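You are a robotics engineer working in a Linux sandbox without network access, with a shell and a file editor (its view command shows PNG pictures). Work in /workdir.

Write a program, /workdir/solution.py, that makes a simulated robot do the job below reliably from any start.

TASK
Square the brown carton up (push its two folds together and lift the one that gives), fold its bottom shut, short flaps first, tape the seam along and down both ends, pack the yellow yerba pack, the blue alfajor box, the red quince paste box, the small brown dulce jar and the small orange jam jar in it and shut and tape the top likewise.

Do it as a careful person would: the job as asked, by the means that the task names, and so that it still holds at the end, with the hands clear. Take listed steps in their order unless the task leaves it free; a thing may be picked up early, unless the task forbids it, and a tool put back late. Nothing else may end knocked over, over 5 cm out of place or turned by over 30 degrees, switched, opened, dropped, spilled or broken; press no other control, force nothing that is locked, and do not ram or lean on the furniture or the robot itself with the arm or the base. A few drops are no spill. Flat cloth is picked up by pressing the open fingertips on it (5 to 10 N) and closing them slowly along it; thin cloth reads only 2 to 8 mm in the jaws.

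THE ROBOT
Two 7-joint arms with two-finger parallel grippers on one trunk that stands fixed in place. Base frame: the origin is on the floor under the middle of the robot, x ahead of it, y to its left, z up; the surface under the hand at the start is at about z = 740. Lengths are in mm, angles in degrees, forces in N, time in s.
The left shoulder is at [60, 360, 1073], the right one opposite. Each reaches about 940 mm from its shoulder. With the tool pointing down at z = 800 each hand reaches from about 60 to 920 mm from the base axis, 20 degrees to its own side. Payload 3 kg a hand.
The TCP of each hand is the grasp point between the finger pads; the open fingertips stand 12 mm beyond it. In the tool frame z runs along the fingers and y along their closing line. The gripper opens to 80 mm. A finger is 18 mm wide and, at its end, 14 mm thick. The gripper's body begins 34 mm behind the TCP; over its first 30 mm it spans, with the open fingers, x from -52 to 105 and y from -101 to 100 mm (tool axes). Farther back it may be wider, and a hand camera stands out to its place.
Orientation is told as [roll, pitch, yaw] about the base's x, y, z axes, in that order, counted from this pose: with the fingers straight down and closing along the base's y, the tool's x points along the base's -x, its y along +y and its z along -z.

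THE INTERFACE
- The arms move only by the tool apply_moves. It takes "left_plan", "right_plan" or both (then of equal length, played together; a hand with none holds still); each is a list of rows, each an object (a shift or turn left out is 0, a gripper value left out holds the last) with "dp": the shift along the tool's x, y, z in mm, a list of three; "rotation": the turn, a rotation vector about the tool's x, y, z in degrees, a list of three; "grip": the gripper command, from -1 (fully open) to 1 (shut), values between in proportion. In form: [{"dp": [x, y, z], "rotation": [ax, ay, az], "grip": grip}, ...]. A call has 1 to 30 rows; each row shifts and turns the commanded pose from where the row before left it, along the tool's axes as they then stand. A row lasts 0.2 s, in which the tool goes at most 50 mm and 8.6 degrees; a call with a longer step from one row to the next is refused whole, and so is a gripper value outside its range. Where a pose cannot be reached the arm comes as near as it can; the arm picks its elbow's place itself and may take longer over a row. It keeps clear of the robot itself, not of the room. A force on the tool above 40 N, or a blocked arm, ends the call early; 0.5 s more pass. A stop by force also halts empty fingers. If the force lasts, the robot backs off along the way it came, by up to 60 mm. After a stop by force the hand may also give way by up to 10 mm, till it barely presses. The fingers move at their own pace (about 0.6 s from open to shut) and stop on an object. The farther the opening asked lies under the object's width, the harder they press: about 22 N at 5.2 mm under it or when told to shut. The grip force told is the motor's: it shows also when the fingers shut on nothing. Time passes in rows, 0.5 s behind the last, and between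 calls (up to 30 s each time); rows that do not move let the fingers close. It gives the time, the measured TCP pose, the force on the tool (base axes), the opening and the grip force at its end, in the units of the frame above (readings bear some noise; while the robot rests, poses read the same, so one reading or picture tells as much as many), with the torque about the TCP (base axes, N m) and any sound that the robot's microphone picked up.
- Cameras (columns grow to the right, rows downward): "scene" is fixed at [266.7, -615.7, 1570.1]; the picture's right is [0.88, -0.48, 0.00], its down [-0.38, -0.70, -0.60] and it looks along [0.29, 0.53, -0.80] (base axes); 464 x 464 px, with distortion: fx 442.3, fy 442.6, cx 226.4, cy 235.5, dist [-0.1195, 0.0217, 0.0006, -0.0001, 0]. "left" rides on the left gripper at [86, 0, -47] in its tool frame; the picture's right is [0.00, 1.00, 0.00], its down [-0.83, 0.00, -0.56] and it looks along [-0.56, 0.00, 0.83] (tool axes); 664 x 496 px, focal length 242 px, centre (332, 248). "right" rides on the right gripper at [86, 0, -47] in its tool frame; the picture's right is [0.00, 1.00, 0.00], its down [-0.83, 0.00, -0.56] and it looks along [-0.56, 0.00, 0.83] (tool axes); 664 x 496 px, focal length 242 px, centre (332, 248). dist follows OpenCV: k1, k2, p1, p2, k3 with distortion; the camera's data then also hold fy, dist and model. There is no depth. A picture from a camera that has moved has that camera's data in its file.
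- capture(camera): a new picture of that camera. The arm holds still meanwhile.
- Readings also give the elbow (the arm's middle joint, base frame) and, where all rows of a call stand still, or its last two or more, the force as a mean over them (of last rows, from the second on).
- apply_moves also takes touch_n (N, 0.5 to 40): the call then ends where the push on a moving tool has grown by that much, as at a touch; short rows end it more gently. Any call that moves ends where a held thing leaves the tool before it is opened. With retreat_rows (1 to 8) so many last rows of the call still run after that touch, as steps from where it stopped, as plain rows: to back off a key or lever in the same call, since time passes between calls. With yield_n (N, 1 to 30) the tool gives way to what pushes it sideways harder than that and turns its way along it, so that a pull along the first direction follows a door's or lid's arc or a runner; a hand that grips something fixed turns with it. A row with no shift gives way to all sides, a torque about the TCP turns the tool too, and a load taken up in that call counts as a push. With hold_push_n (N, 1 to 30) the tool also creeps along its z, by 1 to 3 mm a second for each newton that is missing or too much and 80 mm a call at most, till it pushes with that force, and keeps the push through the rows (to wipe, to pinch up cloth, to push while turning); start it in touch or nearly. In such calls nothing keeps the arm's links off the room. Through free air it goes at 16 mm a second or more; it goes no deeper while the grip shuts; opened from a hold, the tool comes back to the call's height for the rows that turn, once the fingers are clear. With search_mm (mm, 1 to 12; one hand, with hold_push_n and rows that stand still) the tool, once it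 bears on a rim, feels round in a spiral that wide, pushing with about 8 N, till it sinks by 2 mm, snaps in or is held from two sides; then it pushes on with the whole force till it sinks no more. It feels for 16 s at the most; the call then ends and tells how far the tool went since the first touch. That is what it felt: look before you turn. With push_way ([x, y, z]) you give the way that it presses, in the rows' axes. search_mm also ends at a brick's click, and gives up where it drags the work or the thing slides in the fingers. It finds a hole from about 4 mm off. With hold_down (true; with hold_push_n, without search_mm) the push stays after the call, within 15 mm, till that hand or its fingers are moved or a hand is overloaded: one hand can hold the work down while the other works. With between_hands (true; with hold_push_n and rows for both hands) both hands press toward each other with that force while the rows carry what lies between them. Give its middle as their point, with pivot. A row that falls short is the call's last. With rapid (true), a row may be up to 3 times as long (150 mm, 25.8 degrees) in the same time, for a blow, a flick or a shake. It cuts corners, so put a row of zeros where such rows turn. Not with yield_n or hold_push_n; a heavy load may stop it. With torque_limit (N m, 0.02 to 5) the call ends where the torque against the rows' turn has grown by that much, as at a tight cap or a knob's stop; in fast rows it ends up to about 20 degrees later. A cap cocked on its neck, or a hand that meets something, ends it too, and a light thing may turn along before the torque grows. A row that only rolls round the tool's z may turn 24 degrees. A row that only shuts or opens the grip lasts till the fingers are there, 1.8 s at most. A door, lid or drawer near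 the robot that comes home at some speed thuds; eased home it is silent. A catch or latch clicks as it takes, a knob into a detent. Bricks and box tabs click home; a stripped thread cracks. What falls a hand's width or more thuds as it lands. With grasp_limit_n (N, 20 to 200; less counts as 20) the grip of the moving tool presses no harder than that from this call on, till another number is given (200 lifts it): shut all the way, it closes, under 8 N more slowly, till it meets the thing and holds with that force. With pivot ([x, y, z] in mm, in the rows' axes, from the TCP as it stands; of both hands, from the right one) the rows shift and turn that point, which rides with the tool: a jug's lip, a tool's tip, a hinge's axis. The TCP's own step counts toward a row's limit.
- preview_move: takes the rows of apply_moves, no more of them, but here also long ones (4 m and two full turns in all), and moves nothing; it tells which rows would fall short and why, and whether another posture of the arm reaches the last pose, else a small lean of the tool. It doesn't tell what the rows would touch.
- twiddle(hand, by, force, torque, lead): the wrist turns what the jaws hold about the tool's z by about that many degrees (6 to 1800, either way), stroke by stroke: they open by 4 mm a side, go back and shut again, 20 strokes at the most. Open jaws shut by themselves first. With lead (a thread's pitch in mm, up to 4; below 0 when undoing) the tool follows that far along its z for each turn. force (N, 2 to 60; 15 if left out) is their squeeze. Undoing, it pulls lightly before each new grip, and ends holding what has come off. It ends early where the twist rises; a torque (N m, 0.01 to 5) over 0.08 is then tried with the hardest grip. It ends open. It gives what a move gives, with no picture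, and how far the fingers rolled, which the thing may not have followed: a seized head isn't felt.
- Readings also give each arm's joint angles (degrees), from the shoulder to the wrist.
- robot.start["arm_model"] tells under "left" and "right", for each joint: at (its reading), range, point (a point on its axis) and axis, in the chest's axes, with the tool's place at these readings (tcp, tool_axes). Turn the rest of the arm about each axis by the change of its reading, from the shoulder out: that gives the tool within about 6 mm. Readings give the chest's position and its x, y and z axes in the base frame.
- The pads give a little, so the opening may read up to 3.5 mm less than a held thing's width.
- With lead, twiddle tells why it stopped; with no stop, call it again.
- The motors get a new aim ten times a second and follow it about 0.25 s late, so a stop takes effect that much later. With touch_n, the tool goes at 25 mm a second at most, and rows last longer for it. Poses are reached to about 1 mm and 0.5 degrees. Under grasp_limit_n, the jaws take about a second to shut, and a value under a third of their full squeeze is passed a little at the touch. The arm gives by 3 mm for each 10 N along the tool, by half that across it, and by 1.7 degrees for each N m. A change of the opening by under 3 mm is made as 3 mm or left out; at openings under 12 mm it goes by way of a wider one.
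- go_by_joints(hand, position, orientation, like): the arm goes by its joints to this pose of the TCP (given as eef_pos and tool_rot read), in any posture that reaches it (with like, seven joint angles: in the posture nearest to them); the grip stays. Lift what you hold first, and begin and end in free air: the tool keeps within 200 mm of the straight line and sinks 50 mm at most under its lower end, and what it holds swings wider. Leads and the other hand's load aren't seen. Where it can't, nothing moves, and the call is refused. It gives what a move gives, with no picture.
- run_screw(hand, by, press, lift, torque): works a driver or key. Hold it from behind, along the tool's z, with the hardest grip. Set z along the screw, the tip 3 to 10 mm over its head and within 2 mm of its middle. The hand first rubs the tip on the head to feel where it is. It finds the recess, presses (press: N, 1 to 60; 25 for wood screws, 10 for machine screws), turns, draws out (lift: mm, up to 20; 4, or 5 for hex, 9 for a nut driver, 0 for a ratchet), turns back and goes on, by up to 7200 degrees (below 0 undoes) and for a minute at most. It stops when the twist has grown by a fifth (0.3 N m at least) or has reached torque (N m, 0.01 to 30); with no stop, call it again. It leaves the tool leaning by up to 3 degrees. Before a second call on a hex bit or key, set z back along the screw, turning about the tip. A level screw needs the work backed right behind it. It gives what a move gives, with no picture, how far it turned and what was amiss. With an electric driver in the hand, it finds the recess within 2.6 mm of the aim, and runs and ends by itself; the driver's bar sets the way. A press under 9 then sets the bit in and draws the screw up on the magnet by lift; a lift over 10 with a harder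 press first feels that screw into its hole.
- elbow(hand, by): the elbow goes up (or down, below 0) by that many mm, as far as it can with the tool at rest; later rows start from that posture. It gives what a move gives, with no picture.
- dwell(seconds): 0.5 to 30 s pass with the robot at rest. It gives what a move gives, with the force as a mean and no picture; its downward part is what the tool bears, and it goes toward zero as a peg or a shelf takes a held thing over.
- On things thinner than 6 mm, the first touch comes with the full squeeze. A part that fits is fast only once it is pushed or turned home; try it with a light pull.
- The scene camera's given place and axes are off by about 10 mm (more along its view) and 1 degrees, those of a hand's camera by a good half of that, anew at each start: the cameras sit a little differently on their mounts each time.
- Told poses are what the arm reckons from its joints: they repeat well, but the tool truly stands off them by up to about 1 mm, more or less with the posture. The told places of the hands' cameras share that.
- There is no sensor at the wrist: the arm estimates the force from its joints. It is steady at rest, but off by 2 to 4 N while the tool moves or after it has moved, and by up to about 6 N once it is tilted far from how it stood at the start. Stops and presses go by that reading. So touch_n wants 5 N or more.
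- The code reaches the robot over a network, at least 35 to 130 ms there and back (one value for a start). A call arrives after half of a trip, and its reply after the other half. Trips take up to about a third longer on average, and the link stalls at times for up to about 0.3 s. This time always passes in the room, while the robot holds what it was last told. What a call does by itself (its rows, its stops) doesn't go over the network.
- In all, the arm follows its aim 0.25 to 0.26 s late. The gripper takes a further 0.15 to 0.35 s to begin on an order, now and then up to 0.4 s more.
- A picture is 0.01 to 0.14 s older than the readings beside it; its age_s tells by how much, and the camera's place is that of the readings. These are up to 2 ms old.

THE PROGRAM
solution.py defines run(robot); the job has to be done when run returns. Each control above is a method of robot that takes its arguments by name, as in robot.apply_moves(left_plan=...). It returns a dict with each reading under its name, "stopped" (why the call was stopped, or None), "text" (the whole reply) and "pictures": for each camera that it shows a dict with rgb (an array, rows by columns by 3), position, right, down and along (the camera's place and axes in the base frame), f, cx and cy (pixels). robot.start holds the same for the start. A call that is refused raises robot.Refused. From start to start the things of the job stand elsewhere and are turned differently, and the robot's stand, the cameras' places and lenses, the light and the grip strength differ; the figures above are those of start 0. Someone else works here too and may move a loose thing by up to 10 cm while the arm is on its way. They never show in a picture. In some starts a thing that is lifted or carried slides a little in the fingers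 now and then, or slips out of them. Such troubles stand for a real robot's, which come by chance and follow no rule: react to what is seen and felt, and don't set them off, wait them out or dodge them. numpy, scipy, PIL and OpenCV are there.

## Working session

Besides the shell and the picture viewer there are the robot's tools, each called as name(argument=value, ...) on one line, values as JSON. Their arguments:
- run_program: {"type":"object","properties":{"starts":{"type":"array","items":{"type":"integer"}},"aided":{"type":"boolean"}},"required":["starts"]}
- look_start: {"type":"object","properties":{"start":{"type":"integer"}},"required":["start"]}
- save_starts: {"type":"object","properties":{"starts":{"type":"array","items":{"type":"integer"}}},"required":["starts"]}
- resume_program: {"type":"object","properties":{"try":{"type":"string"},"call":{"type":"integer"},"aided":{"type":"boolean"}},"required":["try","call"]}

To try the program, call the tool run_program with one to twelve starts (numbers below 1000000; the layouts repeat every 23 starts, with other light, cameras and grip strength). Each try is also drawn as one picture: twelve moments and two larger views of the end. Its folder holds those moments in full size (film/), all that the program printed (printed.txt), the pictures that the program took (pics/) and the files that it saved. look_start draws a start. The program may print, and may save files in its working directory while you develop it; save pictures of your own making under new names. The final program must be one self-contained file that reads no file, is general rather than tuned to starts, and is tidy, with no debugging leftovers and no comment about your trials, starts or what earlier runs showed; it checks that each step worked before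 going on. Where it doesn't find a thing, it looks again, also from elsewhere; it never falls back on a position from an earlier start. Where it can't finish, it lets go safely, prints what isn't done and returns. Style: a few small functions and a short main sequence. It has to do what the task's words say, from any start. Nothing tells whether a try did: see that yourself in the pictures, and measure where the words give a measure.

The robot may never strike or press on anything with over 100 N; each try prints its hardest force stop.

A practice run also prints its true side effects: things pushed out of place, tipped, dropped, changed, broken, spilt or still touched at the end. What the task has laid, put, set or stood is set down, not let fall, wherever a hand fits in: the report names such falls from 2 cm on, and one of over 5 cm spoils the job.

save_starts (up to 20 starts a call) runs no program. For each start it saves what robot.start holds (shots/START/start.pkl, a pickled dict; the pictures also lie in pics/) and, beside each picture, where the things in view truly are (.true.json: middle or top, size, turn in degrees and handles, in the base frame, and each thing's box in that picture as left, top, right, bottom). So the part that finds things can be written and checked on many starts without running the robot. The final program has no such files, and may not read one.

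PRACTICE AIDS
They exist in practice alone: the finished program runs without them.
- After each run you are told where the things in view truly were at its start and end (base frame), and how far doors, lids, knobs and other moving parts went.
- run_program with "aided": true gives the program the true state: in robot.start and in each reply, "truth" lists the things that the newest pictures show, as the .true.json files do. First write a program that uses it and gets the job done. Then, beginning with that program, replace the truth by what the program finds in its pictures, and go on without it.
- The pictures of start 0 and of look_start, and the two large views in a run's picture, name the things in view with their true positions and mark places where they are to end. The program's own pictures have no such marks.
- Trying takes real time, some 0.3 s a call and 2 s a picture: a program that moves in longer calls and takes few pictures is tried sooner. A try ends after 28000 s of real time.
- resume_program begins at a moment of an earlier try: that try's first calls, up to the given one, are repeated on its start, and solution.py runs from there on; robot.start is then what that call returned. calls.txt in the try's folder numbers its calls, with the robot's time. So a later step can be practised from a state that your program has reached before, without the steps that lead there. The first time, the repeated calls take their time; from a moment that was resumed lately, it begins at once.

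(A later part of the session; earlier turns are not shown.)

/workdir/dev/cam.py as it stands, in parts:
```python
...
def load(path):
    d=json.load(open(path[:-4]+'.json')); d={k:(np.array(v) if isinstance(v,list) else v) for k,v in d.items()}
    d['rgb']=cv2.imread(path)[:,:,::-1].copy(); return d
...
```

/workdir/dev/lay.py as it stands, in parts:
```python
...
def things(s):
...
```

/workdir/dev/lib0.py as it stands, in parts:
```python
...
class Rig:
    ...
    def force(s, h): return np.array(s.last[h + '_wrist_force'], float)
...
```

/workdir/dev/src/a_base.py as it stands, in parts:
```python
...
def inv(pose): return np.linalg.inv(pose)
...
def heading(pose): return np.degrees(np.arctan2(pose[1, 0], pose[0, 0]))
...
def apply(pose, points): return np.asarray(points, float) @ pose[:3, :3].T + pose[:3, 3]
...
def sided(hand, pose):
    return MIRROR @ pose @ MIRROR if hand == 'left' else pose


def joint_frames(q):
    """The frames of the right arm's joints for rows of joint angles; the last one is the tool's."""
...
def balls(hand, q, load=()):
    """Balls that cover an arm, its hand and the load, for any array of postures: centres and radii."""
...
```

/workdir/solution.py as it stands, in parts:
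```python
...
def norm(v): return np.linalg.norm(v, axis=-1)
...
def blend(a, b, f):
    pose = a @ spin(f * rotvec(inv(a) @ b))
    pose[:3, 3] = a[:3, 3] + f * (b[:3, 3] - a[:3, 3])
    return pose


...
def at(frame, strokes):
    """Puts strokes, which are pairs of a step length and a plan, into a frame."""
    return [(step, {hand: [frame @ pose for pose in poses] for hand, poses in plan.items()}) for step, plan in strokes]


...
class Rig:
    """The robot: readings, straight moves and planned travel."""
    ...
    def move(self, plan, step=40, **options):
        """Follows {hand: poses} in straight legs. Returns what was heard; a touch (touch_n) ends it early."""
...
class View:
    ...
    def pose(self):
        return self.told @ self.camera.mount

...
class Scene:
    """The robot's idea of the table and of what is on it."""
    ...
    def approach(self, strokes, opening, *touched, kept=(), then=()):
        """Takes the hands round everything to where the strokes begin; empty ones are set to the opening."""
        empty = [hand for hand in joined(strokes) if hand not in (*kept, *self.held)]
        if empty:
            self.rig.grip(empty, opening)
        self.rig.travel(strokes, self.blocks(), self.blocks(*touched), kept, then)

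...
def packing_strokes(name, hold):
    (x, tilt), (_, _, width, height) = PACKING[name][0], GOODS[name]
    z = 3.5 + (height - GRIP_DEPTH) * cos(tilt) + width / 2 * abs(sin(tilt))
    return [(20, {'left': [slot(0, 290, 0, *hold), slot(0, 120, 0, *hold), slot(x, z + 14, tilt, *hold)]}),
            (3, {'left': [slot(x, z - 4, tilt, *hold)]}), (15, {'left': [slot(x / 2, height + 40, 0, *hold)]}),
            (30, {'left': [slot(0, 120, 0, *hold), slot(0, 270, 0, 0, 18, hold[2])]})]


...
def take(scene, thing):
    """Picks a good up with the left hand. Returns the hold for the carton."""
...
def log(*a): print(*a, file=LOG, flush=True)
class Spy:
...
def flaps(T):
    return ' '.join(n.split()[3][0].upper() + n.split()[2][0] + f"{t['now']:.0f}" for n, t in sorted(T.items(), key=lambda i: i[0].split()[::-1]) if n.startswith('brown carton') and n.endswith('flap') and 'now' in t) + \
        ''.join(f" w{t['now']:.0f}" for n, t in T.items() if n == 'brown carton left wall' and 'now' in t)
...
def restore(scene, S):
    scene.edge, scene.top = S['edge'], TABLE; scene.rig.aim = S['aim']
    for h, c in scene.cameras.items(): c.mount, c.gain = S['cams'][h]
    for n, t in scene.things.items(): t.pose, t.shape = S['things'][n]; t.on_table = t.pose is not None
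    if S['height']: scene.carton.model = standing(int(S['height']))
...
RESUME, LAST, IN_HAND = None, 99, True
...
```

```bash
cd /workdir/dev; cat src/d_scene.py src/x_dev.py; cat b.sh; cat exp4.py | head -60
```

```text
# ---------------------------------------------------------------- knowing where things are

# places of the left and the right camera for looking round: x, y, z, yaw and pitch of the hand
LOOKOUTS = [((400, 200, 1250, 0, 15), (400, -300, 1250, 0, 15)), ((580, 20, 1200, 70, 0), (560, -600, 1200, 90, 10)),
            ((580, 200, 1170, 0, 15), (500, -600, 1170, 0, 15)), ((600, 400, 1200, -90, 10), (540, -130, 1200, -70, 0)),
            ((520, 100, 1180, -40, -10), (520, -400, 1180, 10, -12)), ((380, 180, 1130, -30, -10), (380, -330, 1130, 20, -10))]


class Scene:
    """The robot's idea of the table and of what is on it."""

    def __init__(self, rig):
        self.rig, self.cameras = rig, {hand: Camera() for hand in HANDS}
        self.things = {thing.name: thing for thing in inventory()}
        self.carton, self.gun = self.things['carton'], self.things['tape gun']
        self.edge, self.top = 250, TABLE + 220      # until it is surveyed, the table counts as full
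        self.held = {}                              # hand: the thing, the hand's poses at and over it, and its width

    def others(self, *left_out):
        return [thing for thing in self.things.values() if thing.on_table and thing not in left_out]

    def blocks(self, *left_out, table=True):
        top = [block(np.eye(4), (self.edge, 1400), (-1100, 600), (600, self.top))]
        return top * table + [block(*extent) for thing in self.others(*left_out) for extent in thing.boxes()]

    def look(self, hand):
        rig, other = self.rig, other_hand(hand)
        view = View(self.cameras[hand], rig.robot.capture(camera=hand)['pictures'][hand])
        gap = rig.opening[hand] / 2
        own = [np.vstack([box((-11, 11), side * (gap + np.array([-3, 17])), [14]),
                          box((-13, 15), side * (gap + np.array([-3, 30])), [-38])]) for side in (-1, 1)]
        centres, radii = balls(other, rig.q[other], rig.load[other])
        view.mask_robot([apply(rig.pose[hand], points) for points in own + [box((-20, 0), (-100, 100), (-36, -34))]],
                        np.column_stack([centres, radii + 12]))
        return view

    def look_round(self):
        views = []
        for places in LOOKOUTS:
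            poses = [place(x, y, z, yaw) @ ry(pitch) @ DOWN @ shift(-86, 0, 47) for x, y, z, yaw, pitch in places]
            self.rig.travel([(40, {hand: [pose] for hand, pose in zip(HANDS, poses)})], self.blocks())
            views += [self.look(hand) for hand in HANDS]
        return views

    def survey(self):
        self.rig.grip(HANDS, 80)
        views = self.look_round()
        calibrate(views, list(self.cameras.values()))
        lines = box(range(120, 600, 2), range(-700, 300, 20), [TABLE]).reshape(240, -1, 3)
        pale = sum(pick(view.likeness('pale'), view.project(lines)) for view in views).mean(1)
        self.edge = 126 + 2 * int(np.argmax(pale[6:] - pale[:-6]))
        for thing in self.things.values():
            self.find(thing, views)
        self.top = TABLE

    def watch(self, thing, hands=HANDS, turn=0):
        """Pictures of a thing from above and from the side of each hand."""
        x, y, z = thing.middle()
        wide, height, plan = thing is self.carton, max(2 * z - TABLE + 90, TABLE + 320), {}
        for hand in hands:
            yaw = {'left': -110, 'right': 70}[hand] * wide + turn
            poses = [place(x, y, height, yaw + aside) @ shift(-60 - 170 * wide - back) @ ry(-15 * wide) @ DOWN
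                     for back in (0, 100) for aside in (0, 20, -20, 40, -40, 60, -60)]
            plan[hand] = [next((pose for pose in poses if margin_of(hand, [pose], self.blocks()) > 12), poses[0])]
        self.approach([(40, plan)], 80)
        return [self.look(hand) for hand in hands]

    def spot(self, thing, views, anywhere):
        """Fits a thing to the views, leaving out what other things hide."""
        for view in views:
            def distance(item): return norm(item.middle() - view.pose[:3, 3])
            screens = [other for other in self.others(thing) if other.middle()[2] > TABLE + 12
                       and (anywhere or distance(other) < distance(thing))]
            view.hidden = view.robot | view.cover([apply(frame, box(*spans)) for other in screens for frame, *spans in other.boxes()])
        area = box(range(self.edge - 20, self.edge + 780, 6), range(-950, 450, 6), [0])[:, :2] if anywhere else None
        guess = np.eye(4) if thing.pose is None else thing.pose
        pose, shape, quality = locate(views, thing.colour, thing.model, guess, thing.shape, area, thing.turn)
        return pose if thing.turn else shift(*pose[:3, 3]), shape, quality

    def find(self, thing, views=None, hands=HANDS):
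        """Brings a thing's place and shape up to date, looking again from elsewhere if need be. Returns the views."""
        for attempt in range(4):
            if attempt or not views:
                views = self.look_round() if thing.pose is None or attempt == 3 else self.watch(thing, hands, (0, 30, -30)[attempt])
            found = [] if thing.pose is None else [self.spot(thing, views, False)]
            if not found or found[0][2] < 0.6:
                found.append(self.spot(thing, views, True))
            pose, shape, quality = max(found, key=lambda result: result[2])
            if quality > (0.25 if thing.name == 'leaflet' else 0.45):
                thing.pose, thing.shape, thing.on_table = pose, shape, True
                return views
        raise Trouble(f'the {thing.name} is not to be found')

    def expect(self, pose=None, model=None, shape=None):
        """Looks for the carton as a step should have left it. Returns the views."""
        carton = self.carton
        before = carton.pose, carton.model, carton.shape
        carton.pose, carton.model, carton.shape = (old if new is None else new for old, new in zip(before, (pose, model, shape)))
        try:
            return self.find(carton)
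        except Trouble:
            carton.pose, carton.model, carton.shape = before
            raise

    def approach(self, strokes, opening, *touched, kept=(), then=()):
        """Takes the hands round everything to where the strokes begin; empty ones are set to the opening."""
        empty = [hand for hand in joined(strokes) if hand not in (*kept, *self.held)]
        if empty:
            self.rig.grip(empty, opening)
        self.rig.travel(strokes, self.blocks(), self.blocks(*touched), kept, then)

    def reach(self, strokes, opening):
        """Approaches the carton, and makes sure that it has not been moved meanwhile."""
        carton, seen = self.carton, self.carton.pose
        self.approach(strokes, opening, carton)
        views = [self.look(hand) for hand in HANDS]
        pose, _, quality = self.spot(carton, views, False)
        if quality < 0.4:
            pose, _, quality = self.spot(carton, views, True)
        if quality > 0.4 and apart(pose, seen) > 12:
            self.find(carton)
            require(apart(carton.pose, seen) < 8, 'the carton has been moved')
            self.approach(strokes, opening, carton)

    def choose_site(self, places, costs, tasks, spheres, slide=None):
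        """The best of the places (x, y, yaw) for tasks made in the carton's frame: clear of all things, and in reach."""
        def margins(site):
            if slide is not None:
                gaps = [least_gap(swept([blend(self.carton.pose, site, f)], slide), things) for f in np.linspace(0, 1, 9)]
                yield 30 + 3 * (min(gaps) - min(gaps[0], 10))
            for k, strokes in enumerate(list(tasks)):       # the task that turned a place down last is tried first
                tasks.insert(0, tasks.pop(k))
                yield 1.5 * best_courses(at(site, strokes), everything)[0] + 3

        things, everything = self.blocks(self.carton, table=False) + BODY[1:], self.blocks(self.carton)
        spheres = np.vstack([spheres] + [swept(poses, HAND_BALLS) for task in tasks for poses in joined(task).values()])
        sites = [place(x, y, TABLE, yaw) for x, y, yaw in places]
        hopes = np.array([min(least_gap(swept([site], spheres), things), 30) for site in sites]) - costs
        best, chosen = -999, None
        for k in np.argsort(-hopes):
            value = hopes[k]
            for margin in margins(sites[k]) if value > best else ():
                value = min(value, margin - costs[k])
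                if value <= best:
                    break
            if value > best:
                best, chosen = value, sites[k]
        return chosen


import json, pickle, base64, time, traceback
np.set_printoptions(suppress=True, precision=1, linewidth=200)
TRUE = {'carton': 'brown carton', 'leaflet': 'carton leaflet', 'tape gun': 'red tape gun', 'tray': 'green parts tray', 'yerba pack': 'yellow yerba pack', 'alfajor box': 'blue alfajor box',
        'quince box': 'red quince paste box', 'dulce jar': 'small brown dulce jar', 'jam jar': 'small orange jam jar'}
LOG = open('log.txt', 'w')
def log(*a): print(*a, file=LOG, flush=True)
class Spy:
    def __init__(self, robot, n):
        self.r, self.start, self.Refused, self.n, self.T, self.seen, self.pics = robot, robot.start, robot.Refused, n, {}, {}, {}
        self.note(robot.start); self.fmax = 0
    def note(self, rep):
        self.last = rep; self.grip = rep.get('right_grip_force', getattr(self, 'grip', 0))
        for t in rep.get('truth', []): self.T[t['name']] = t; self.seen[t['name']] = self.n
    def __getattr__(self, name):
        def call(**k):
            self.n += 1
            try: rep = getattr(self.r, name)(**k)
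            except self.Refused as e: log('REFUSED', self.n, name, str(e)[:200], {a: np.round(b).tolist() for a, b in k.items() if a in ('position', 'like')}); raise
            self.note(rep)
            if name == 'capture': self.pics[self.n] = dict(self.T)
            else:
                f = [np.round(rep[h + '_wrist_force']).astype(int).tolist() for h in HANDS]; self.fmax = max(self.fmax, *norm(np.array(f)))
                heard = [l for l in rep['text'].splitlines() if l.startswith('heard')]
                log(' ', self.n, name[:5], *[str(np.round(rep[h + '_joint angles']).astype(int).tolist()).replace(' ', '') for h in HANDS if h + '_plan' in k and name == 'apply_moves'], ''.join(h[0] for h in HANDS if h + '_plan' in k) or k.get('hand', ''), *[str(x).replace(' ', '') for x in f], rep['left_opening'], rep['right_opening'], (rep['stopped'] or '')[:150], *heard)
            return rep
        return call
def flaps(T):
    return ' '.join(n.split()[3][0].upper() + n.split()[2][0] + f"{t['now']:.0f}" for n, t in sorted(T.items(), key=lambda i: i[0].split()[::-1]) if n.startswith('brown carton') and n.endswith('flap') and 'now' in t) + \
        ''.join(f" w{t['now']:.0f}" for n, t in T.items() if n == 'brown carton left wall' and 'now' in t)
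_spot, _find = Scene.spot, Scene.find
def spot(self, thing, views, anywhere):
    RECORDS.append(dict(dump(self, 0), name=thing.name, anywhere=anywhere, truth=dict(self.rig.robot.T), seen=dict(self.rig.robot.seen), views=[v.tag for v in views]))
    r = _spot(self, thing, views, anywhere); self.qs.append(round(float(r[2]), 2)); return r
RECORDS, _look = [], Scene.look
def look(self, hand):
    v = _look(self, hand); v.tag = (len(self.rig.robot.pics), hand, cv2.imencode('.png', v.robot)[1].tobytes()); return v
Scene.look = look
def find(self, thing, views=None, hands=HANDS):
    self.qs = []; spy = self.rig.robot
    try: return _find(self, thing, views, hands)
    finally:
        t = spy.T.get(TRUE[thing.name]); err = ''
        if t and thing.pose is not None:
            d = apply(inv(thing.pose), t['centre'])[:2]; a = wrap(t['yaw'] - heading(thing.pose), 180)
            if thing.name == 'carton':
                if thing.model is tube_parts: a = wrap(a + 90, 180)
                else:
                    w = [apply(inv(thing.pose), spy.T[n]['centre'])[:2] for n in ('brown carton', 'brown carton back wall', 'brown carton left wall', 'brown carton right wall') if spy.n - spy.seen.get(n, -9) < 2]
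                    d = np.mean([p - np.sign(p) * ([0, 81.75] if abs(p[1]) > abs(p[0]) else [121.75, 0]) for p in w], 0) if w else d
            err = f"err {d} {0 if 'jar' in thing.name else a:.1f}" + (f" age{spy.n - spy.seen[t['name']]}" if spy.n - spy.seen[t['name']] > 1 else '')
        log('F', spy.n, thing.name, None if thing.pose is None else np.round([*thing.pose[:2, 3], heading(thing.pose)]), np.round(thing.shape) if len(thing.shape) else '', self.qs, err, flaps(spy.T) if thing.name == 'carton' else '')
Scene.spot, Scene.find = spot, find
_cs = Scene.choose_site
def cs(self, *a):
    s = _cs(self, *a); log('SITE', np.round([*s[:2, 3], heading(s)])); return s
Scene.choose_site = cs
_move = Rig.move
def _loud_move(self, plan, *a, **k):
    try: return _move(self, plan, *a, **k)
    except Trouble: log('TROUBLE', [l[:260] for l in self.reply['text'].splitlines() if 'short' in l or 'stop' in l][:2], self.q['left'].round(), self.q['right'].round(), [np.round(self.gaps(h, self.q[h][None], [])).ravel().tolist() for h in HANDS]); raise
Rig.move = _loud_move
def dump(scene, k):
    return dict(k=k, n=scene.rig.robot.n, edge=scene.edge, cams={h: (c.mount, c.gain) for h, c in scene.cameras.items()}, things={n: (t.pose if t.on_table or n == 'carton' else None, t.shape) for n, t in scene.things.items()},
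                last={n: t.pose for n, t in scene.things.items()}, height=None if scene.carton.model is tube_parts else scene.carton.model(0, 0, 0, 0)[0][:, 2].max(), aim=scene.rig.aim)
def restore(scene, S):
    scene.edge, scene.top = S['edge'], TABLE; scene.rig.aim = S['aim']
    for h, c in scene.cameras.items(): c.mount, c.gain = S['cams'][h]
    for n, t in scene.things.items(): t.pose, t.shape = S['things'][n]; t.on_table = t.pose is not None
    if S['height']: scene.carton.model = standing(int(S['height']))
def logged(f):
    def g(*a):
        r = f(*a); log('V', f.__name__, np.round(np.array(r, float), 2).tolist()); return r
    return g
tape_shares, seen_inside, edge_contrast = logged(tape_shares), logged(seen_inside), logged(edge_contrast)
def in_hand(rig):
    if not IN_HAND: return
    spy = rig.robot; spy.capture(camera='right'); t = spy.T['red tape gun']; G = inv(rig.pose['right'] @ inv(GUN_GRASP))
    log('G', spy.n, apply(G, t['centre']) - [0, 0, 29], apply(G, t['handles'][0]) - [-93, -17, 29], 'grip', spy.grip)
_follow = Rig.follow
def follow(self, strokes):
    heard = _follow(self, strokes)
    if len(self.load['right']) and any('right' in plan for _, plan in strokes): in_hand(self)
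    return heard
Rig.follow = follow
_reach = Scene.reach
def reach(self, *a):
    self.qs = []; _reach(self, *a); log('R', self.qs)
Scene.reach = reach
RESUME, LAST, IN_HAND = None, 99, True
def run(robot):
    S = RESUME and pickle.loads(base64.b64decode(RESUME))
    spy = Spy(robot, S['n'] if S else 0); scene = Scene(Rig(spy)); t0 = time.time()
    if S: restore(scene, S)
    def loud(step):
        def f(*a):
            try: step(*a)
            except Trouble as e: log('RETRY', spy.n, e); raise
        return f
    try:
        for k, (name, step, *details) in enumerate(STEPS):
            if S and k < S['k']: continue
            if k > LAST: break
            pickle.dump(dump(scene, k), open(f'state{k}.pkl', 'wb')); log('STEP', k, name, spy.n); spy.fmax = 0
            require(succeeds(scene, name, loud(step), *details), 'gave up')
            log('DONE', k, f'fmax {spy.fmax:.0f}')
        print('all done', spy.n, round(time.time() - t0))
    except Exception as e:
        log('FAILED', '' if isinstance(e, Trouble) else traceback.format_exc()[-900:]); print('failed at', name, spy.n, repr(e)[:200])
        for c in ('left', 'right', 'scene'): spy.capture(camera=c)
    open('npics.txt', 'w').write(str(len(spy.pics)))
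    pickle.dump(RECORDS, open('records.pkl', 'wb'))
_ts = taping_strokes
def taping_strokes(height, press=0, longer=0):
    if longer or press: log('L', press, round(longer, 1))
    return _ts(height, press, longer)
#!/bin/bash
# b.sh [run step [last]] : dev build, optionally resuming
cd /workdir/dev/src; cat a_base.py b_cam.py c_things.py d_scene.py e_plans.py f_steps.py x_dev.py > /workdir/solution.py
if [ -n "$1" ] && [ "$1" != "-" ]; then f=$(ls -d /workdir/runs/$1*)/state$2.pkl; echo "RESUME = '$(base64 -w0 $f)'" >> /workdir/solution.py; python3 -c "import pickle;print('$(basename $(dirname $f))','call',pickle.load(open('$f','rb'))['n'])"; fi
if [ -n "$3" ]; then echo "LAST = $3" >> /workdir/solution.py; fi
python3 -c "compile(open('/workdir/solution.py').read(),'s','exec')"

def probe(robot):
    rig = Rig(robot); rng = np.random.default_rng(1); out = []
    blocks = [block(np.eye(4), (330, 1400), (-1100, 600), (600, 800)), block(np.eye(4), (640, 1400), (-1100, 600), (600, 1050))]
    rig.move({'left': [shift(-80, 250, 80) @ rig.pose['left']]})
    while len(out) < 110:
        pose = place(rng.uniform(400, 500), rng.uniform(-600, -50), rng.uniform(840, 1050), rng.uniform(-180, 180)) @ rx(rng.normal(0, 18)) @ ry(rng.normal(0, 18)) @ DOWN
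        Q = postures('right', pose)
        if not len(Q): continue
        Q = Q[(rig.gaps('right', Q, blocks)[0] > 45) & (Q[:, 3] < 160) & (np.minimum(Q - LOW, HIGH - Q).min(1) > 15) & (joint_frames(Q)[:, 3, 2, 3] > 1050)]
        if not len(Q): continue
        q = Q[rng.integers(len(Q))]
        d = unit(np.array([-1, rng.normal(0, 0.3), rng.uniform(0, 0.4)])); end = shift(*290 * d) @ pose
        c = joint_courses('right', q[None], refine({'right': [pose, end]}, 10, 5)['right'])[0]
        g = rig.gaps('right', c, [])[0]; ok = (np.minimum(c - LOW, HIGH - c).min(1) > 2).cumprod().astype(bool)
        if g[ok].min() > 15: continue
        try:
            way = rig.route('right', q, blocks, 45)
            if not way or not all(rig.hop('right', s) for s in way): continue
            loc = (pose[:3, :3].T @ (9.6 * d)).tolist()
            r = rig.read(robot.apply_moves(right_plan=[{'dp': loc}] * 30))
            why = [l for l in r['text'].splitlines() if 'short' in l or 'stopped' in l]
            out.append((rig.q['right'].tolist(), why[:1])); log(out[-1])
            back = (rig.pose['right'][:3, :3].T @ (pose[:3, 3] - rig.pose['right'][:3, 3]) / 10).tolist()
            rig.read(robot.apply_moves(right_plan=[{'dp': back}] * 10))
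        except Trouble as e: log('T', e)
    json.dump(out, open('probe.json', 'w'))

def flapx(robot):
    S = pickle.loads(base64.b64decode(RESUME)); spy = Spy(robot, S['n']); scene = Scene(Rig(spy)); restore(scene, S); rig = scene.rig
    def show(tag):
        rig.rest(0.5); spy.capture(camera='scene'); log('X', tag, flaps(spy.T), np.round(rig.force['left']), np.round(rig.force['right']))
    strokes = at(scene.carton.pose, bottom_ends_strokes()); scene.reach(strokes, 80); rig.follow(strokes[:2]); show(0)
    last = {h: p[-1] for h, p in strokes[1][1].items()}; ax = scene.carton.pose[:3, 0]
    for k in (2, 4, 6, 8, 10, 12):
        try: rig.move({'left': [shift(*k * ax) @ last['left']], 'right': [shift(*-k * ax) @ last['right']]}, 1.1)
        except Trouble as e: log(e); break
        show(k)
        if max(norm(rig.force['left']), norm(rig.force['right'])) > 18: break
        if k in (4, 8):
            rig.move({h: [last[h]] + p for h, p in strokes[2][1].items()}, 10); show('rest'); rig.follow(strokes[:2])
    rig.move({h: [last[h]] + p for h, p in strokes[2][1].items()}, 10); show('rest'); rig.rest(20); show('later')

def run(robot):
    (flapx if robot.start['time'] > 1 else probe)(robot)
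```

```bash
cd /workdir/runs/082_start7; ls | head -30; grep -n "STEP 1[1-4]" log.txt; awk '/STEP 14/,0' log.txt | grep -E "touch|RETRY|stopped|push" | cut -c1-330 | head -20
```

```text
calls.txt
film
film.png
log.txt
npics.txt
pics
printed.txt
records.pkl
solution.py
state0.pkl
state1.pkl
state10.pkl
state11.pkl
state12.pkl
state13.pkl
state14.pkl
state2.pkl
state3.pkl
state4.pkl
state5.pkl
state6.pkl
state7.pkl
state8.pkl
state9.pkl
387:STEP 11 pack the yerba pack 380
424:STEP 12 pack the alfajor box 415
466:STEP 13 pack the quince box 455
506:STEP 14 pack the dulce jar 493
  515 apply [15,58,38,84,-45,27,-173] l [2,0,-1] [-1,0,1] 47.6 79.9 stopped in row 22 (left hand): the force on the tool changed by as much as was asked; the commanded pose now lies on the row's line, as far along as t
RETRY 515 stopped in row 22 (left hand): the force on the tool changed by as much as was asked; the commanded pose now lies on the row's line, as far along as the tool got
  530 apply [13,45,3,89,5,70,14] l [4,0,0] [1,1,0] 47.6 79.9 stopped in row 8 (left hand): the force on the tool changed by as much as was asked; the commanded pose now lies on the row's line, as far along as th
  562 apply [17,58,35,84,-42,26,-173] l [3,2,4] [0,0,1] 50.0 79.9 stopped in row 23 (left hand): the force on the tool changed by as much as was asked; the commanded pose now lies on the row's line, as far along as t
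RETRY 562 stopped in row 23 (left hand): the force on the tool changed by as much as was asked; the commanded pose now lies on the row's line, as far along as the tool got
  577 apply [13,45,4,89,4,70,14] l [2,0,-2] [1,1,0] 50.0 79.9 stopped in row 8 (left hand): the force on the tool changed by as much as was asked; the commanded pose now lies on the row's line, as far along as th
  607 apply [17,57,36,84,-42,25,-173] l [3,1,-1] [0,1,1] 49.6 79.9 stopped in row 23 (left hand): the force on the tool changed by as much as was asked; the commanded pose now lies on the row's line, as far along as t
RETRY 607 stopped in row 23 (left hand): the force on the tool changed by as much as was asked; the commanded pose now lies on the row's line, as far along as the tool got
  622 apply [13,45,4,89,4,70,14] l [2,0,-2] [-1,2,0] 49.6 79.9 stopped in row 8 (left hand): the force on the tool changed by as much as was asked; the commanded pose now lies on the row's line, as far along as th
  652 apply [17,57,36,84,-43,26,-173] l [3,2,0] [0,1,1] 49.6 79.9 stopped in row 23 (left hand): the force on the tool changed by as much as was asked; the commanded pose now lies on the row's line, as far along as t
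RETRY 652 stopped in row 23 (left hand): the force on the tool changed by as much as was asked; the commanded pose now lies on the row's line, as far along as the tool got
  667 apply [12,45,4,89,4,70,14] l [2,0,-1] [0,1,1] 49.6 79.9 stopped in row 8 (left hand): the force on the tool changed by as much as was asked; the commanded pose now lies on the row's line, as far along as th
  697 apply [18,57,35,84,-42,26,-173] l [2,0,-2] [1,1,0] 49.6 79.9 stopped in row 23 (left hand): the force on the tool changed by as much as was asked; the commanded pose now lies on the row's line, as far along as t
RETRY 697 stopped in row 23 (left hand): the force on the tool changed by as much as was asked; the commanded pose now lies on the row's line, as far along as the tool got
  712 apply [12,45,4,89,4,70,14] l [2,2,0] [1,1,1] 49.6 79.9 stopped in row 8 (left hand): the force on the tool changed by as much as was asked; the commanded pose now lies on the row's line, as far along as th
  742 apply [18,57,35,84,-42,25,-173] l [3,1,-2] [1,0,1] 49.6 79.9 stopped in row 23 (left hand): the force on the tool changed by as much as was asked; the commanded pose now lies on the row's line, as far along as t
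RETRY 742 stopped in row 23 (left hand): the force on the tool changed by as much as was asked; the commanded pose now lies on the row's line, as far along as the tool got
  757 apply [12,45,4,90,4,70,14] l [3,-1,-1] [0,0,1] 49.6 79.9 stopped in row 8 (left hand): the force on the tool changed by as much as was asked; the commanded pose now lies on the row's line, as far along as th
```

```bash
cd /workdir/runs/082_start7; awk '/STEP 14/,0' log.txt | head -40 | cut -c1-260; cat /workdir/dev/rp.py
```

```text
STEP 14 pack the dulce jar 493
  494 apply [10,42,48,86,-32,49,-179] l [3,1,0] [0,1,0] 69.0 79.9 
  495 go_by left [2,1,2] [0,1,0] 69.0 79.9 
  496 go_by left [2,-1,2] [0,1,0] 69.0 79.9 
  497 go_by left [0,-2,2] [0,1,0] 69.0 79.9 
  498 go_by left [2,1,0] [0,1,0] 69.0 79.9 
  499 go_by left [0,0,1] [0,1,0] 69.0 79.9 
  500 go_by left [2,-1,0] [0,1,0] 69.0 79.9 
  501 go_by left [0,0,2] [0,1,0] 69.0 79.9 
  502 apply [13,44,4,79,4,81,14] l [0,0,2] [0,1,0] 69.0 79.9 
F 503 dulce jar [641. 170.   0.]  [0.99] err [-1.1 -1.2] 0.0 
  504 apply [13,45,4,89,4,70,14] l [3,0,2] [1,0,0] 69.0 79.9 
  505 apply [13,45,4,89,4,70,14] l [1,0,5] [1,0,0] 47.6 79.9 
  506 apply [12,31,4,95,5,78,14] l [2,0,-1] [0,0,0] 47.6 79.9 
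  507 go_by left [2,2,-2] [1,0,0] 47.6 79.9 
  508 go_by left [3,1,-1] [0,0,0] 47.6 79.9 
  509 go_by left [3,3,0] [0,0,0] 47.6 79.9 
  510 go_by left [1,1,0] [0,0,0] 47.6 79.9 
  511 go_by left [2,2,-1] [0,0,0] 47.6 79.9 
  512 go_by left [3,0,-2] [0,0,1] 47.6 79.9 
  513 go_by left [1,2,-2] [0,1,1] 47.6 79.9 
  514 apply [10,44,49,84,-36,43,-178] l [1,2,-2] [0,1,2] 47.6 79.9 
  515 apply [15,58,38,84,-45,27,-173] l [2,0,-1] [-1,0,1] 47.6 79.9 stopped in row 22 (left hand): the force on the tool changed by as much as was asked; the commanded pose now lies on the row's line, as far along as t
RETRY 515 stopped in row 22 (left hand): the force on the tool changed by as much as was asked; the commanded pose now lies on the row's line, as far along as the tool got
  516 dwell  [0,-1,-1] [-1,1,1] 47.6 79.9 
  517 apply [-10,-19,-1,142,18,56,-91] r [0,-1,-1] [-1,0,1] 47.6 79.9 
  518 apply [-10,-20,-2,140,17,59,-90] r [2,-1,1] [1,2,-1] 47.6 79.9 
  519 apply [9,44,50,83,-35,44,-179] l [2,0,-2] [0,1,-1] 47.6 79.9 
  520 apply [-10,-20,-2,140,17,59,-90] r [0,0,-2] [0,1,-1] 47.6 79.9 
  521 go_by left [1,-2,-2] [1,2,0] 47.6 79.9 
  522 go_by left [2,-1,0] [1,1,0] 47.6 79.9 
  523 go_by left [2,0,-1] [1,1,0] 47.6 79.9 
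  524 go_by left [4,0,-1] [0,1,0] 47.6 79.9 
  525 go_by left [4,-1,-2] [1,1,0] 47.6 79.9 
  526 go_by left [3,0,0] [1,1,0] 47.6 79.9 
  527 go_by left [-1,1,1] [1,1,0] 47.6 79.9 
  528 apply [13,31,3,95,5,78,14] l [-1,1,1] [1,1,0] 47.6 79.9 
  529 apply [13,43,3,90,5,72,14] l [1,1,1] [2,1,0] 47.6 79.9 
  530 apply [13,45,3,89,5,70,14] l [4,0,0] [1,1,0] 47.6 79.9 stopped in row 8 (left hand): the force on the tool changed by as much as was asked; the commanded pose now lies on the row's line, as far along as th
  531 apply [13,45,3,89,5,70,14] l [2,-1,3] [1,1,0] 57.5 79.9 
import sys,json,glob,time,pickle,numpy as np,cv2,os
SRC='/workdir/dev/src/'
for f in ('a_base','b_cam','c_things','d_scene','e_plans','f_steps'): exec(compile(open(SRC+f+'.py').read(),f,'exec'))
np.set_printoptions(suppress=True,precision=1,linewidth=200)
from cam import load
TRUE = {'carton': 'brown carton', 'leaflet': 'carton leaflet', 'tape gun': 'red tape gun', 'tray': 'green parts tray', 'yerba pack': 'yellow yerba pack', 'alfajor box': 'blue alfajor box',
        'quince box': 'red quince paste box', 'dulce jar': 'small brown dulce jar', 'jam jar': 'small orange jam jar'}
def records(run, name=None):
    d=glob.glob(f'/workdir/runs/{run}')[0]; pics=[f for f in sorted(glob.glob(d+'/pics/*.png'),key=lambda f:int(os.path.basename(f).split('_')[0]))]; pics=pics[-int(open(d+'/npics.txt').read()):] if os.path.exists(d+'/npics.txt') else pics[3:]
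    for r in pickle.load(open(d+'/records.pkl','rb')):
        if name is None or r['name'] in name: r['pics'],r['run']=pics,run; yield r
def setup(r):
    sc=Scene(None); sc.edge=r['edge']
    for h,c in sc.cameras.items(): c.mount,c.gain=r['cams'][h]
    for n,t in sc.things.items(): t.pose,t.shape=r['things'][n]; t.on_table=t.pose is not None; t.pose=r.get('last',{}).get(n,t.pose)
    if r['height']: sc.carton.model=standing(int(r['height']))
    V=[]
    for k,h,m in r['views']:
        f=r['pics'][k-1]; assert h in f,(f,h); v=View(sc.cameras[h],load(f)); v.robot=v.hidden=cv2.imdecode(np.frombuffer(m,np.uint8),0); v.file=f; V.append(v)
    return sc,V
def true_pose(r,near):
    T,n=r['truth'],r['n']; fresh=lambda k:k in T and n-r['seen'][k]<=2
    if r['name']=='carton' and r['height']:
        W={k:np.array(T[x]['centre'][:2]) for k,x in (('f','brown carton'),('b','brown carton back wall'),('l','brown carton left wall'),('r','brown carton right wall')) if fresh(x)}
        L={k:apply(inv(near),[*p,0])[:2] for k,p in W.items()}; N={k:np.sign(p)*([0,81.75] if k in 'fb' else [121.75,0]) for k,p in L.items()}
        if len(W)<3: return None
        x=least_squares(lambda x:np.concatenate([apply(place(x[0],x[1],0,x[2]),[*N[k],0])[:2]-L[k] for k in W]),[0,0,0.]).x
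        return near@place(x[0],x[1],0,x[2])
    t=T.get(TRUE[r['name']])
    if t is None: return None
    yaw=heading(near) if 'jar' in r['name'] else heading(near)+wrap(t['yaw']+90*(r['name']=='carton')-heading(near),180)
    return place(*t['centre'][:2],TABLE,yaw)
def error(r,pose):
    P=true_pose(r,pose)
    return None if P is None else np.array([*(inv(pose)@P)[:2,3],heading(inv(pose)@P)])
def overlay(v,colour,parts,zoom=2,size=520):
    im=cv2.resize(v.rgb,None,fx=zoom,fy=zoom,interpolation=cv2.INTER_CUBIC); i,j,share,n,e=outline(v,v.likeness(colour),parts,4); C=np.vstack(parts); uv=v.project(C[i]+(C[j]-C[i])*share); d=e-dot(uv,n)
    for p,dd in zip(uv,d): cv2.circle(im,(zoom*(p+.5)).astype(int).tolist(),1,(255,0,0) if np.isnan(dd) else (0,255,0) if abs(dd)<1 else (255,255,0) if dd>0 else (0,255,255),-1)
    a=v.project(C); c=(zoom*(a.min(0)+a.max(0))/2).astype(int); im=np.pad(im,((size,size),(size,size),(0,0))); c=np.clip(c,0,[zoom*664,zoom*496])
    return im[c[1]+size//2:c[1]+size//2+size,c[0]+size//2:c[0]+size//2+size]
def sheet(T,cols,out='a.png'):
    T=T+[T[0]*0]*(-len(T)%cols); cv2.imwrite('/workdir/dev/'+out,np.vstack([np.hstack(T[k:k+cols]) for k in range(0,len(T),cols)])[:,:,::-1])
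```

```bash
cd /workdir/dev; cat > t1.py <<'E'
from rp import *
S=pickle.load(open('/workdir/runs/082_start7/state14.pkl','rb'))
print({k:(None if v[0] is None else (np.round([*v[0][:2,3],heading(v[0])]).tolist(),np.round(v[1]).tolist())) for k,v in S['things'].items()})
C=S['things']['carton'][0]; sh=S['things']['carton'][1]
for q in ([15,58,38,84,-45,27,-173],[17,58,35,84,-42,26,-173]):
    q=np.array(q,float)
    c,r=balls('left',q[None]); L=apply(inv(C),c[0])
    print(np.column_stack([L,r]).round())
    T=inv(C)@sided('left',joint_frames(q[None])[0,-1]); print(T.round(2))
E
python3 t1.py; grep -E "^F .*carton" /workdir/runs/082_start7/log.txt | tail -8; sed -n '515p' /workdir/runs/082_start7/calls.txt | cut -c1-400
```

```text
{'carton': ([574.0, -190.0, 27.0], [-51.0, -30.0, 0.0, -1.0]), 'leaflet': ([932.0, -231.0, -7.0], []), 'tape gun': ([669.0, -658.0, 22.0], []), 'yerba pack': None, 'alfajor box': None, 'quince box': None, 'dulce jar': ([641.0, 171.0, 0.0], []), 'jam jar': ([576.0, 89.0, 0.0], []), 'tray': ([659.0, 93.0, -129.0], [])}
[[-257.  666.  333.   75.]
 [-149.  784.  333.   75.]
 [-105.  636.  416.   62.]
 [ -55.  590.  458.   62.]
 [ -53.  466.  471.   62.]
 [  25.  502.  419.   62.]
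 [  36.  393.  456.   58.]
 [  33.  337.  413.   58.]
 [ -32.  271.  352.   38.]
 [ -37.  214.  307.   46.]
 [ -55.  148.  255.   53.]
 [  46.  145.  279.   52.]
 [  14.   82.  328.   48.]
 [  13.   54.  286.   46.]
 [  14.   28.  231.   45.]
 [  16.  -76.  212.   21.]
 [  15.  -36.  213.   14.]
 [  14.   29.  152.   18.]
 [  92.   -3.  163.   24.]
 [  92.    9.  188.   24.]
 [  54.   -4.  163.   24.]
 [  53.    8.  188.   24.]
 [  15.   -4.  163.   24.]
 [  14.    8.  188.   24.]
 [ -24.   -5.  163.   24.]
 [ -25.    7.  188.   24.]
 [ -63.   -6.  163.   24.]
 [ -64.    6.  188.   24.]
 [  55.  -25.  119.   18.]
 [  15.  -26.  119.   18.]
 [ -25.  -26.  119.   18.]]
[[  0.   -1.    0.   15. ]
 [ -0.9  -0.   -0.4 -29.1]
 [  0.4  -0.   -0.9 111.6]
 [  0.    0.    0.    1. ]]
[[-259.  668.  333.   75.]
 [-147.  782.  333.   75.]
 [-109.  633.  416.   62.]
 [ -60.  585.  458.   62.]
 [ -59.  460.  467.   62.]
 [  20.  498.  419.   62.]
 [  30.  387.  452.   58.]
 [  28.  333.  407.   58.]
 [ -37.  268.  345.   38.]
 [ -41.  211.  299.   46.]
 [ -57.  147.  244.   53.]
 [  45.  146.  267.   52.]
 [  14.   82.  315.   48.]
 [  14.   55.  272.   46.]
 [  14.   29.  217.   45.]
 [  19.  -75.  196.   21.]
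 [  17.  -35.  198.   14.]
 [  13.   32.  139.   18.]
 [  93.    1.  148.   24.]
 [  93.   13.  173.   24.]
 [  54.   -0.  148.   24.]
 [  54.   11.  174.   24.]
 [  15.   -2.  149.   24.]
 [  15.   10.  174.   24.]
 [ -24.   -4.  149.   24.]
 [ -24.    8.  175.   24.]
 [ -63.   -5.  150.   24.]
 [ -63.    6.  175.   24.]
 [  55.  -21.  104.   18.]
 [  15.  -22.  104.   18.]
 [ -25.  -24.  105.   18.]]
[[  0.   -1.    0.   15.5]
 [ -0.9  -0.   -0.4 -25.8]
 [  0.4   0.   -0.9  96.9]
 [  0.    0.    0.    1. ]]
F 415 carton [ 567. -196.   27.] [-31. -30.   0.  -2.] [0.69] err [-3.8 -1.7] -0.4 Bb89 Bf89 Bl90 Br90 Tb-30 Tf-32 Tl-0 Tr-1 w88
F 455 carton [ 575. -190.   27.] [-31. -30.   1.  -1.] [0.69] err [-4.  -1.3] -0.4 Bb89 Bf89 Bl90 Br90 Tb-30 Tf-32 Tl-0 Tr-1 w88
F 493 carton [ 574. -190.   27.] [-51. -30.   0.  -1.] [0.69] err [-4.  -1.3] -0.4 Bb89 Bf89 Bl90 Br90 Tb-30 Tf-32 Tl-0 Tr-1 w88
F 543 carton [ 572. -191.   29.] [-30. -32.  -6.   2.] [0.66] err [-1.4 -2.7] -1.6 Bb89 Bf89 Bl90 Br90 Tb-30 Tf-32 Tl-0 Tr-1 w88
F 589 carton [ 570. -191.   29.] [-33. -29.  -7.   0.] [0.63] err [ 0.1 -2.4] -1.6 Bb89 Bf89 Bl90 Br90 Tb-30 Tf-31 Tl-0 Tr-1 w88
F 634 carton [ 571. -192.   28.] [-34. -29.  -5.   1.] [0.66] err [-0.3 -2.1] -1.5 Bb89 Bf89 Bl90 Br90 Tb-30 Tf-31 Tl-0 Tr-1 w88
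F 679 carton [ 570. -192.   29.] [-33. -29.  -7.   1.] [0.66] err [-0.1 -2. ] -1.6 Bb89 Bf89 Bl90 Br90 Tb-30 Tf-31 Tl-0 Tr-1 w88
F 724 carton [ 570. -192.   29.] [-33. -29.  -5.   1.] [0.61] err [ 0.  -1.6] -1.6 Bb89 Bf89 Bl90 Br90 Tb-30 Tf-31 Tl-0 Tr-1 w88
515 842.5 s apply_moves
```

```bash
cd /workdir/dev; cat > exp5.py <<'E'

def run(robot):
    S = pickle.loads(base64.b64decode(RESUME)); spy = Spy(robot, S['n']); scene = Scene(Rig(spy)); restore(scene, S); rig = scene.rig
    carton, name = scene.carton, 'dulce jar'
    hold = take(scene, scene.things[name])
    strokes = at(carton.pose, packing_strokes(name, hold))
    scene.approach(strokes, None, carton)
    rig.move({'left': strokes[0][1]['left'][:2]}, 10)
    a, b = strokes[0][1]['left'][1:]
    for f in np.linspace(0, 1.2, 13):
        rig.move({'left': [blend(a, b, f)]}, 2)
        F = carton.pose[:3, :3].T @ rig.force['left']; M = carton.pose[:3, :3].T @ np.array(rig.reply['left_torque'])
        log('X', round(f, 1), apply(inv(carton.pose), rig.pose['left'][:3, 3]), F, np.round(M, 2).tolist(), rig.q['left'])
        if norm(F) > 18: break
    for c in ('left', 'right', 'scene'): spy.capture(camera=c)
    log('X', flaps(spy.T))
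E
./b.sh 082_start7 14; cat exp5.py >> ../solution.py
```

```text
082_start7 call 493
```

resume_program(try="082_start7", call=493, aided=true)

```text
start 7: the program ran to its end; ended at 846 s after 32 calls; force stops 0; side effects: parcel dulce is still touched; picture: runs/083_start7/film.png
truly, at the start (base frame, mm): brown carton middle [621.0, -280.0, 742.0], turned -86.0 degrees; yellow yerba pack middle [667.0, 82.0, 775.0], turned -128.0 degrees; brown carton inside top [577.0, -284.0, 823.0], turned -86.0 degrees; blue alfajor box middle [739.0, 25.0, 771.0], turned -128.0 degrees; red quince paste box middle [561.0, 166.0, 767.0], turned -128.0 degrees; small brown dulce jar middle [640.0, 169.0, 779.0], turned -128.0 degrees; small orange jam jar middle [576.0, 88.0, 779.0], turned -128.0 degrees; brown carton back bottom flap middle [542.0, -447.0, 751.0], turned to 0.0 degrees (shut 90.0, open 0.0); brown carton front bottom flap middle [530.0, -287.0, 742.0], turned to 0.0 degrees (shut 90.0, open 0.0); brown carton back wall middle [633.0, -440.0, 751.0], turned to 178.0 degrees (shut 90.0, open 0.0); brown carton left bottom flap middle [531.0, -247.0, 748.0], turned to 0.0 degrees (shut 90.0, open 0.0); brown carton left wall middle [618.0, -240.0, 748.0], turned to 2.0 degrees (shut 90.0, open 0.0); brown carton back top flap middle [725.0, -433.0, 751.0], turned to 0.0 degrees (shut 90.0, open 0.0); brown carton front top flap middle [712.0, -273.0, 742.0], turned to 0.0 degrees (shut 90.0, open 0.0); brown carton left top flap middle [705.0, -234.0, 748.0], turned to 0.0 degrees (shut 90.0, open 0.0); red tape gun middle [670.0, -659.0, 769.0], turned 22.0 degrees
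truly, at the end (base frame, mm): brown carton middle [532.0, -123.0, 794.0], turned 27.0 degrees; yellow yerba pack middle [492.0, -227.0, 778.0], turned -56.0 degrees; blue alfajor box middle [652.0, -168.0, 774.0], turned -73.0 degrees; red quince paste box middle [549.0, -199.0, 771.0], turned -65.0 degrees; small brown dulce jar middle [603.0, -213.0, 817.0], turned -12.0 degrees; small orange jam jar middle [576.0, 88.0, 779.0], turned -128.0 degrees; brown carton back wall middle [612.0, -266.0, 792.0], turned to 92.3 degrees (shut 90.0, open 0.0); brown carton back top flap middle [622.0, -285.0, 878.0], turned to -29.8 degrees (shut 90.0, open 0.0); brown carton back bottom flap middle [593.0, -229.0, 742.0], turned to 89.4 degrees (shut 90.0, open 0.0); brown carton right top flap middle [681.0, -139.0, 881.0], turned to -1.4 degrees (shut 90.0, open 0.0); brown carton right wall middle [680.0, -139.0, 793.0], turned to 87.7 degrees (shut 90.0, open 0.0); brown carton right bottom flap middle [644.0, -158.0, 746.0], turned to 89.7 degrees (shut 90.0, open 0.0); brown carton front bottom flap middle [550.0, -159.0, 743.0], turned to 89.4 degrees (shut 90.0, open 0.0); brown carton front top flap middle [522.0, -105.0, 880.0], turned to -31.5 degrees (shut 90.0, open 0.0); brown carton left top flap middle [464.0, -251.0, 881.0], turned to -0.0 degrees (shut 90.0, open 0.0); brown carton left bottom flap middle [499.0, -230.0, 746.0], turned to 89.7 degrees (shut 90.0, open 0.0)
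truly, parts that move: brown carton back bottom flap turns from 90 (shut) to 0 (open) degrees: 0 at the start, 0 to 89.4 on the way, 89.4 at the end; brown carton front bottom flap turns from 90 (shut) to 0 (open) degrees: 0 at the start, -0.2 to 89.5 on the way, 89.4 at the end; brown carton back wall turns from 90 (shut) to 0 (open) degrees: 178 at the start, 45.9 to 178 on the way, 92.3 at the end; brown carton left bottom flap turns from 90 (shut) to 0 (open) degrees: 0 at the start, 0 to 164 on the way, 89.7 at the end; brown carton left wall turns from 90 (shut) to 0 (open) degrees: 2 at the start, 2 to 134.1 on the way, 87.7 at the end; brown carton back top flap turns from 90 (shut) to 0 (open) degrees: 0 at the start, -64.5 to 2.2 on the way, -29.8 at the end; brown carton front top flap turns from 90 (shut) to 0 (open) degrees: 0 at the start, -67.5 to 1.6 on the way, -31.5 at the end; brown carton left top flap turns from 90 (shut) to 0 (open) degrees: 0 at the start, 0 to 0 on the way, -0 at the end
```

```bash
cd /workdir/runs/083_start7; grep -E "^X|^F" log.txt | cut -c1-220; ls pics | tail -4
```

```text
F 503 dulce jar [641. 170.   0.]  [0.99] err [-1.3 -0.9] 0.0 
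X 0.0 [ -0.2 -30.3 119.3] [2.1 0.3 0.7] [0.02, 0.64, 0.22] [  15.3   57.1   39.1   84.7  -45.1   28.4 -172.8]
X 0.1 [  1.1 -30.  115.1] [ 2.1 -1.2  0. ] [-0.01, 0.49, 0.21] [  15.3   57.5   38.8   84.6  -45.2   28.1 -172.9]
X 0.2 [  2.7 -29.7 112.9] [ 0.3 -0.8  2.6] [-0.13, 0.31, 0.4] [  15.2   57.8   38.8   84.4  -45.2   28.  -173.1]
X 0.3 [  4.6 -29.4 112.1] [2.8 1.1 7.3] [-0.2, 0.69, 0.23] [  15.    58.1   38.9   84.3  -45.2   27.8 -173.4]
X 0.4 [  7.3 -30.1 111.5] [ 0.8  0.2 11.6] [-0.1, 0.38, 0.34] [  15.    58.3   38.8   84.   -45.3   27.6 -173.5]
X 0.5 [ 11.2 -30.4 109.9] [ 4.  -1.3 16.9] [-0.12, 0.42, 0.17] [  15.    58.5   38.5   83.7  -45.5   27.2 -173.5]
X 0.6 [ 15.1 -30.6 108. ] [ 8.2  0.  19.2] [-0.13, 0.23, 0.27] [  15.1   58.8   38.1   83.3  -45.8   27.  -173.5]
X Bb89 Bf89 Bl90 Br90 Tb-30 Tf-32 Tl-0 Tr-1 w88
576_right.json
576_right.png
577_scene.json
577_scene.png
```

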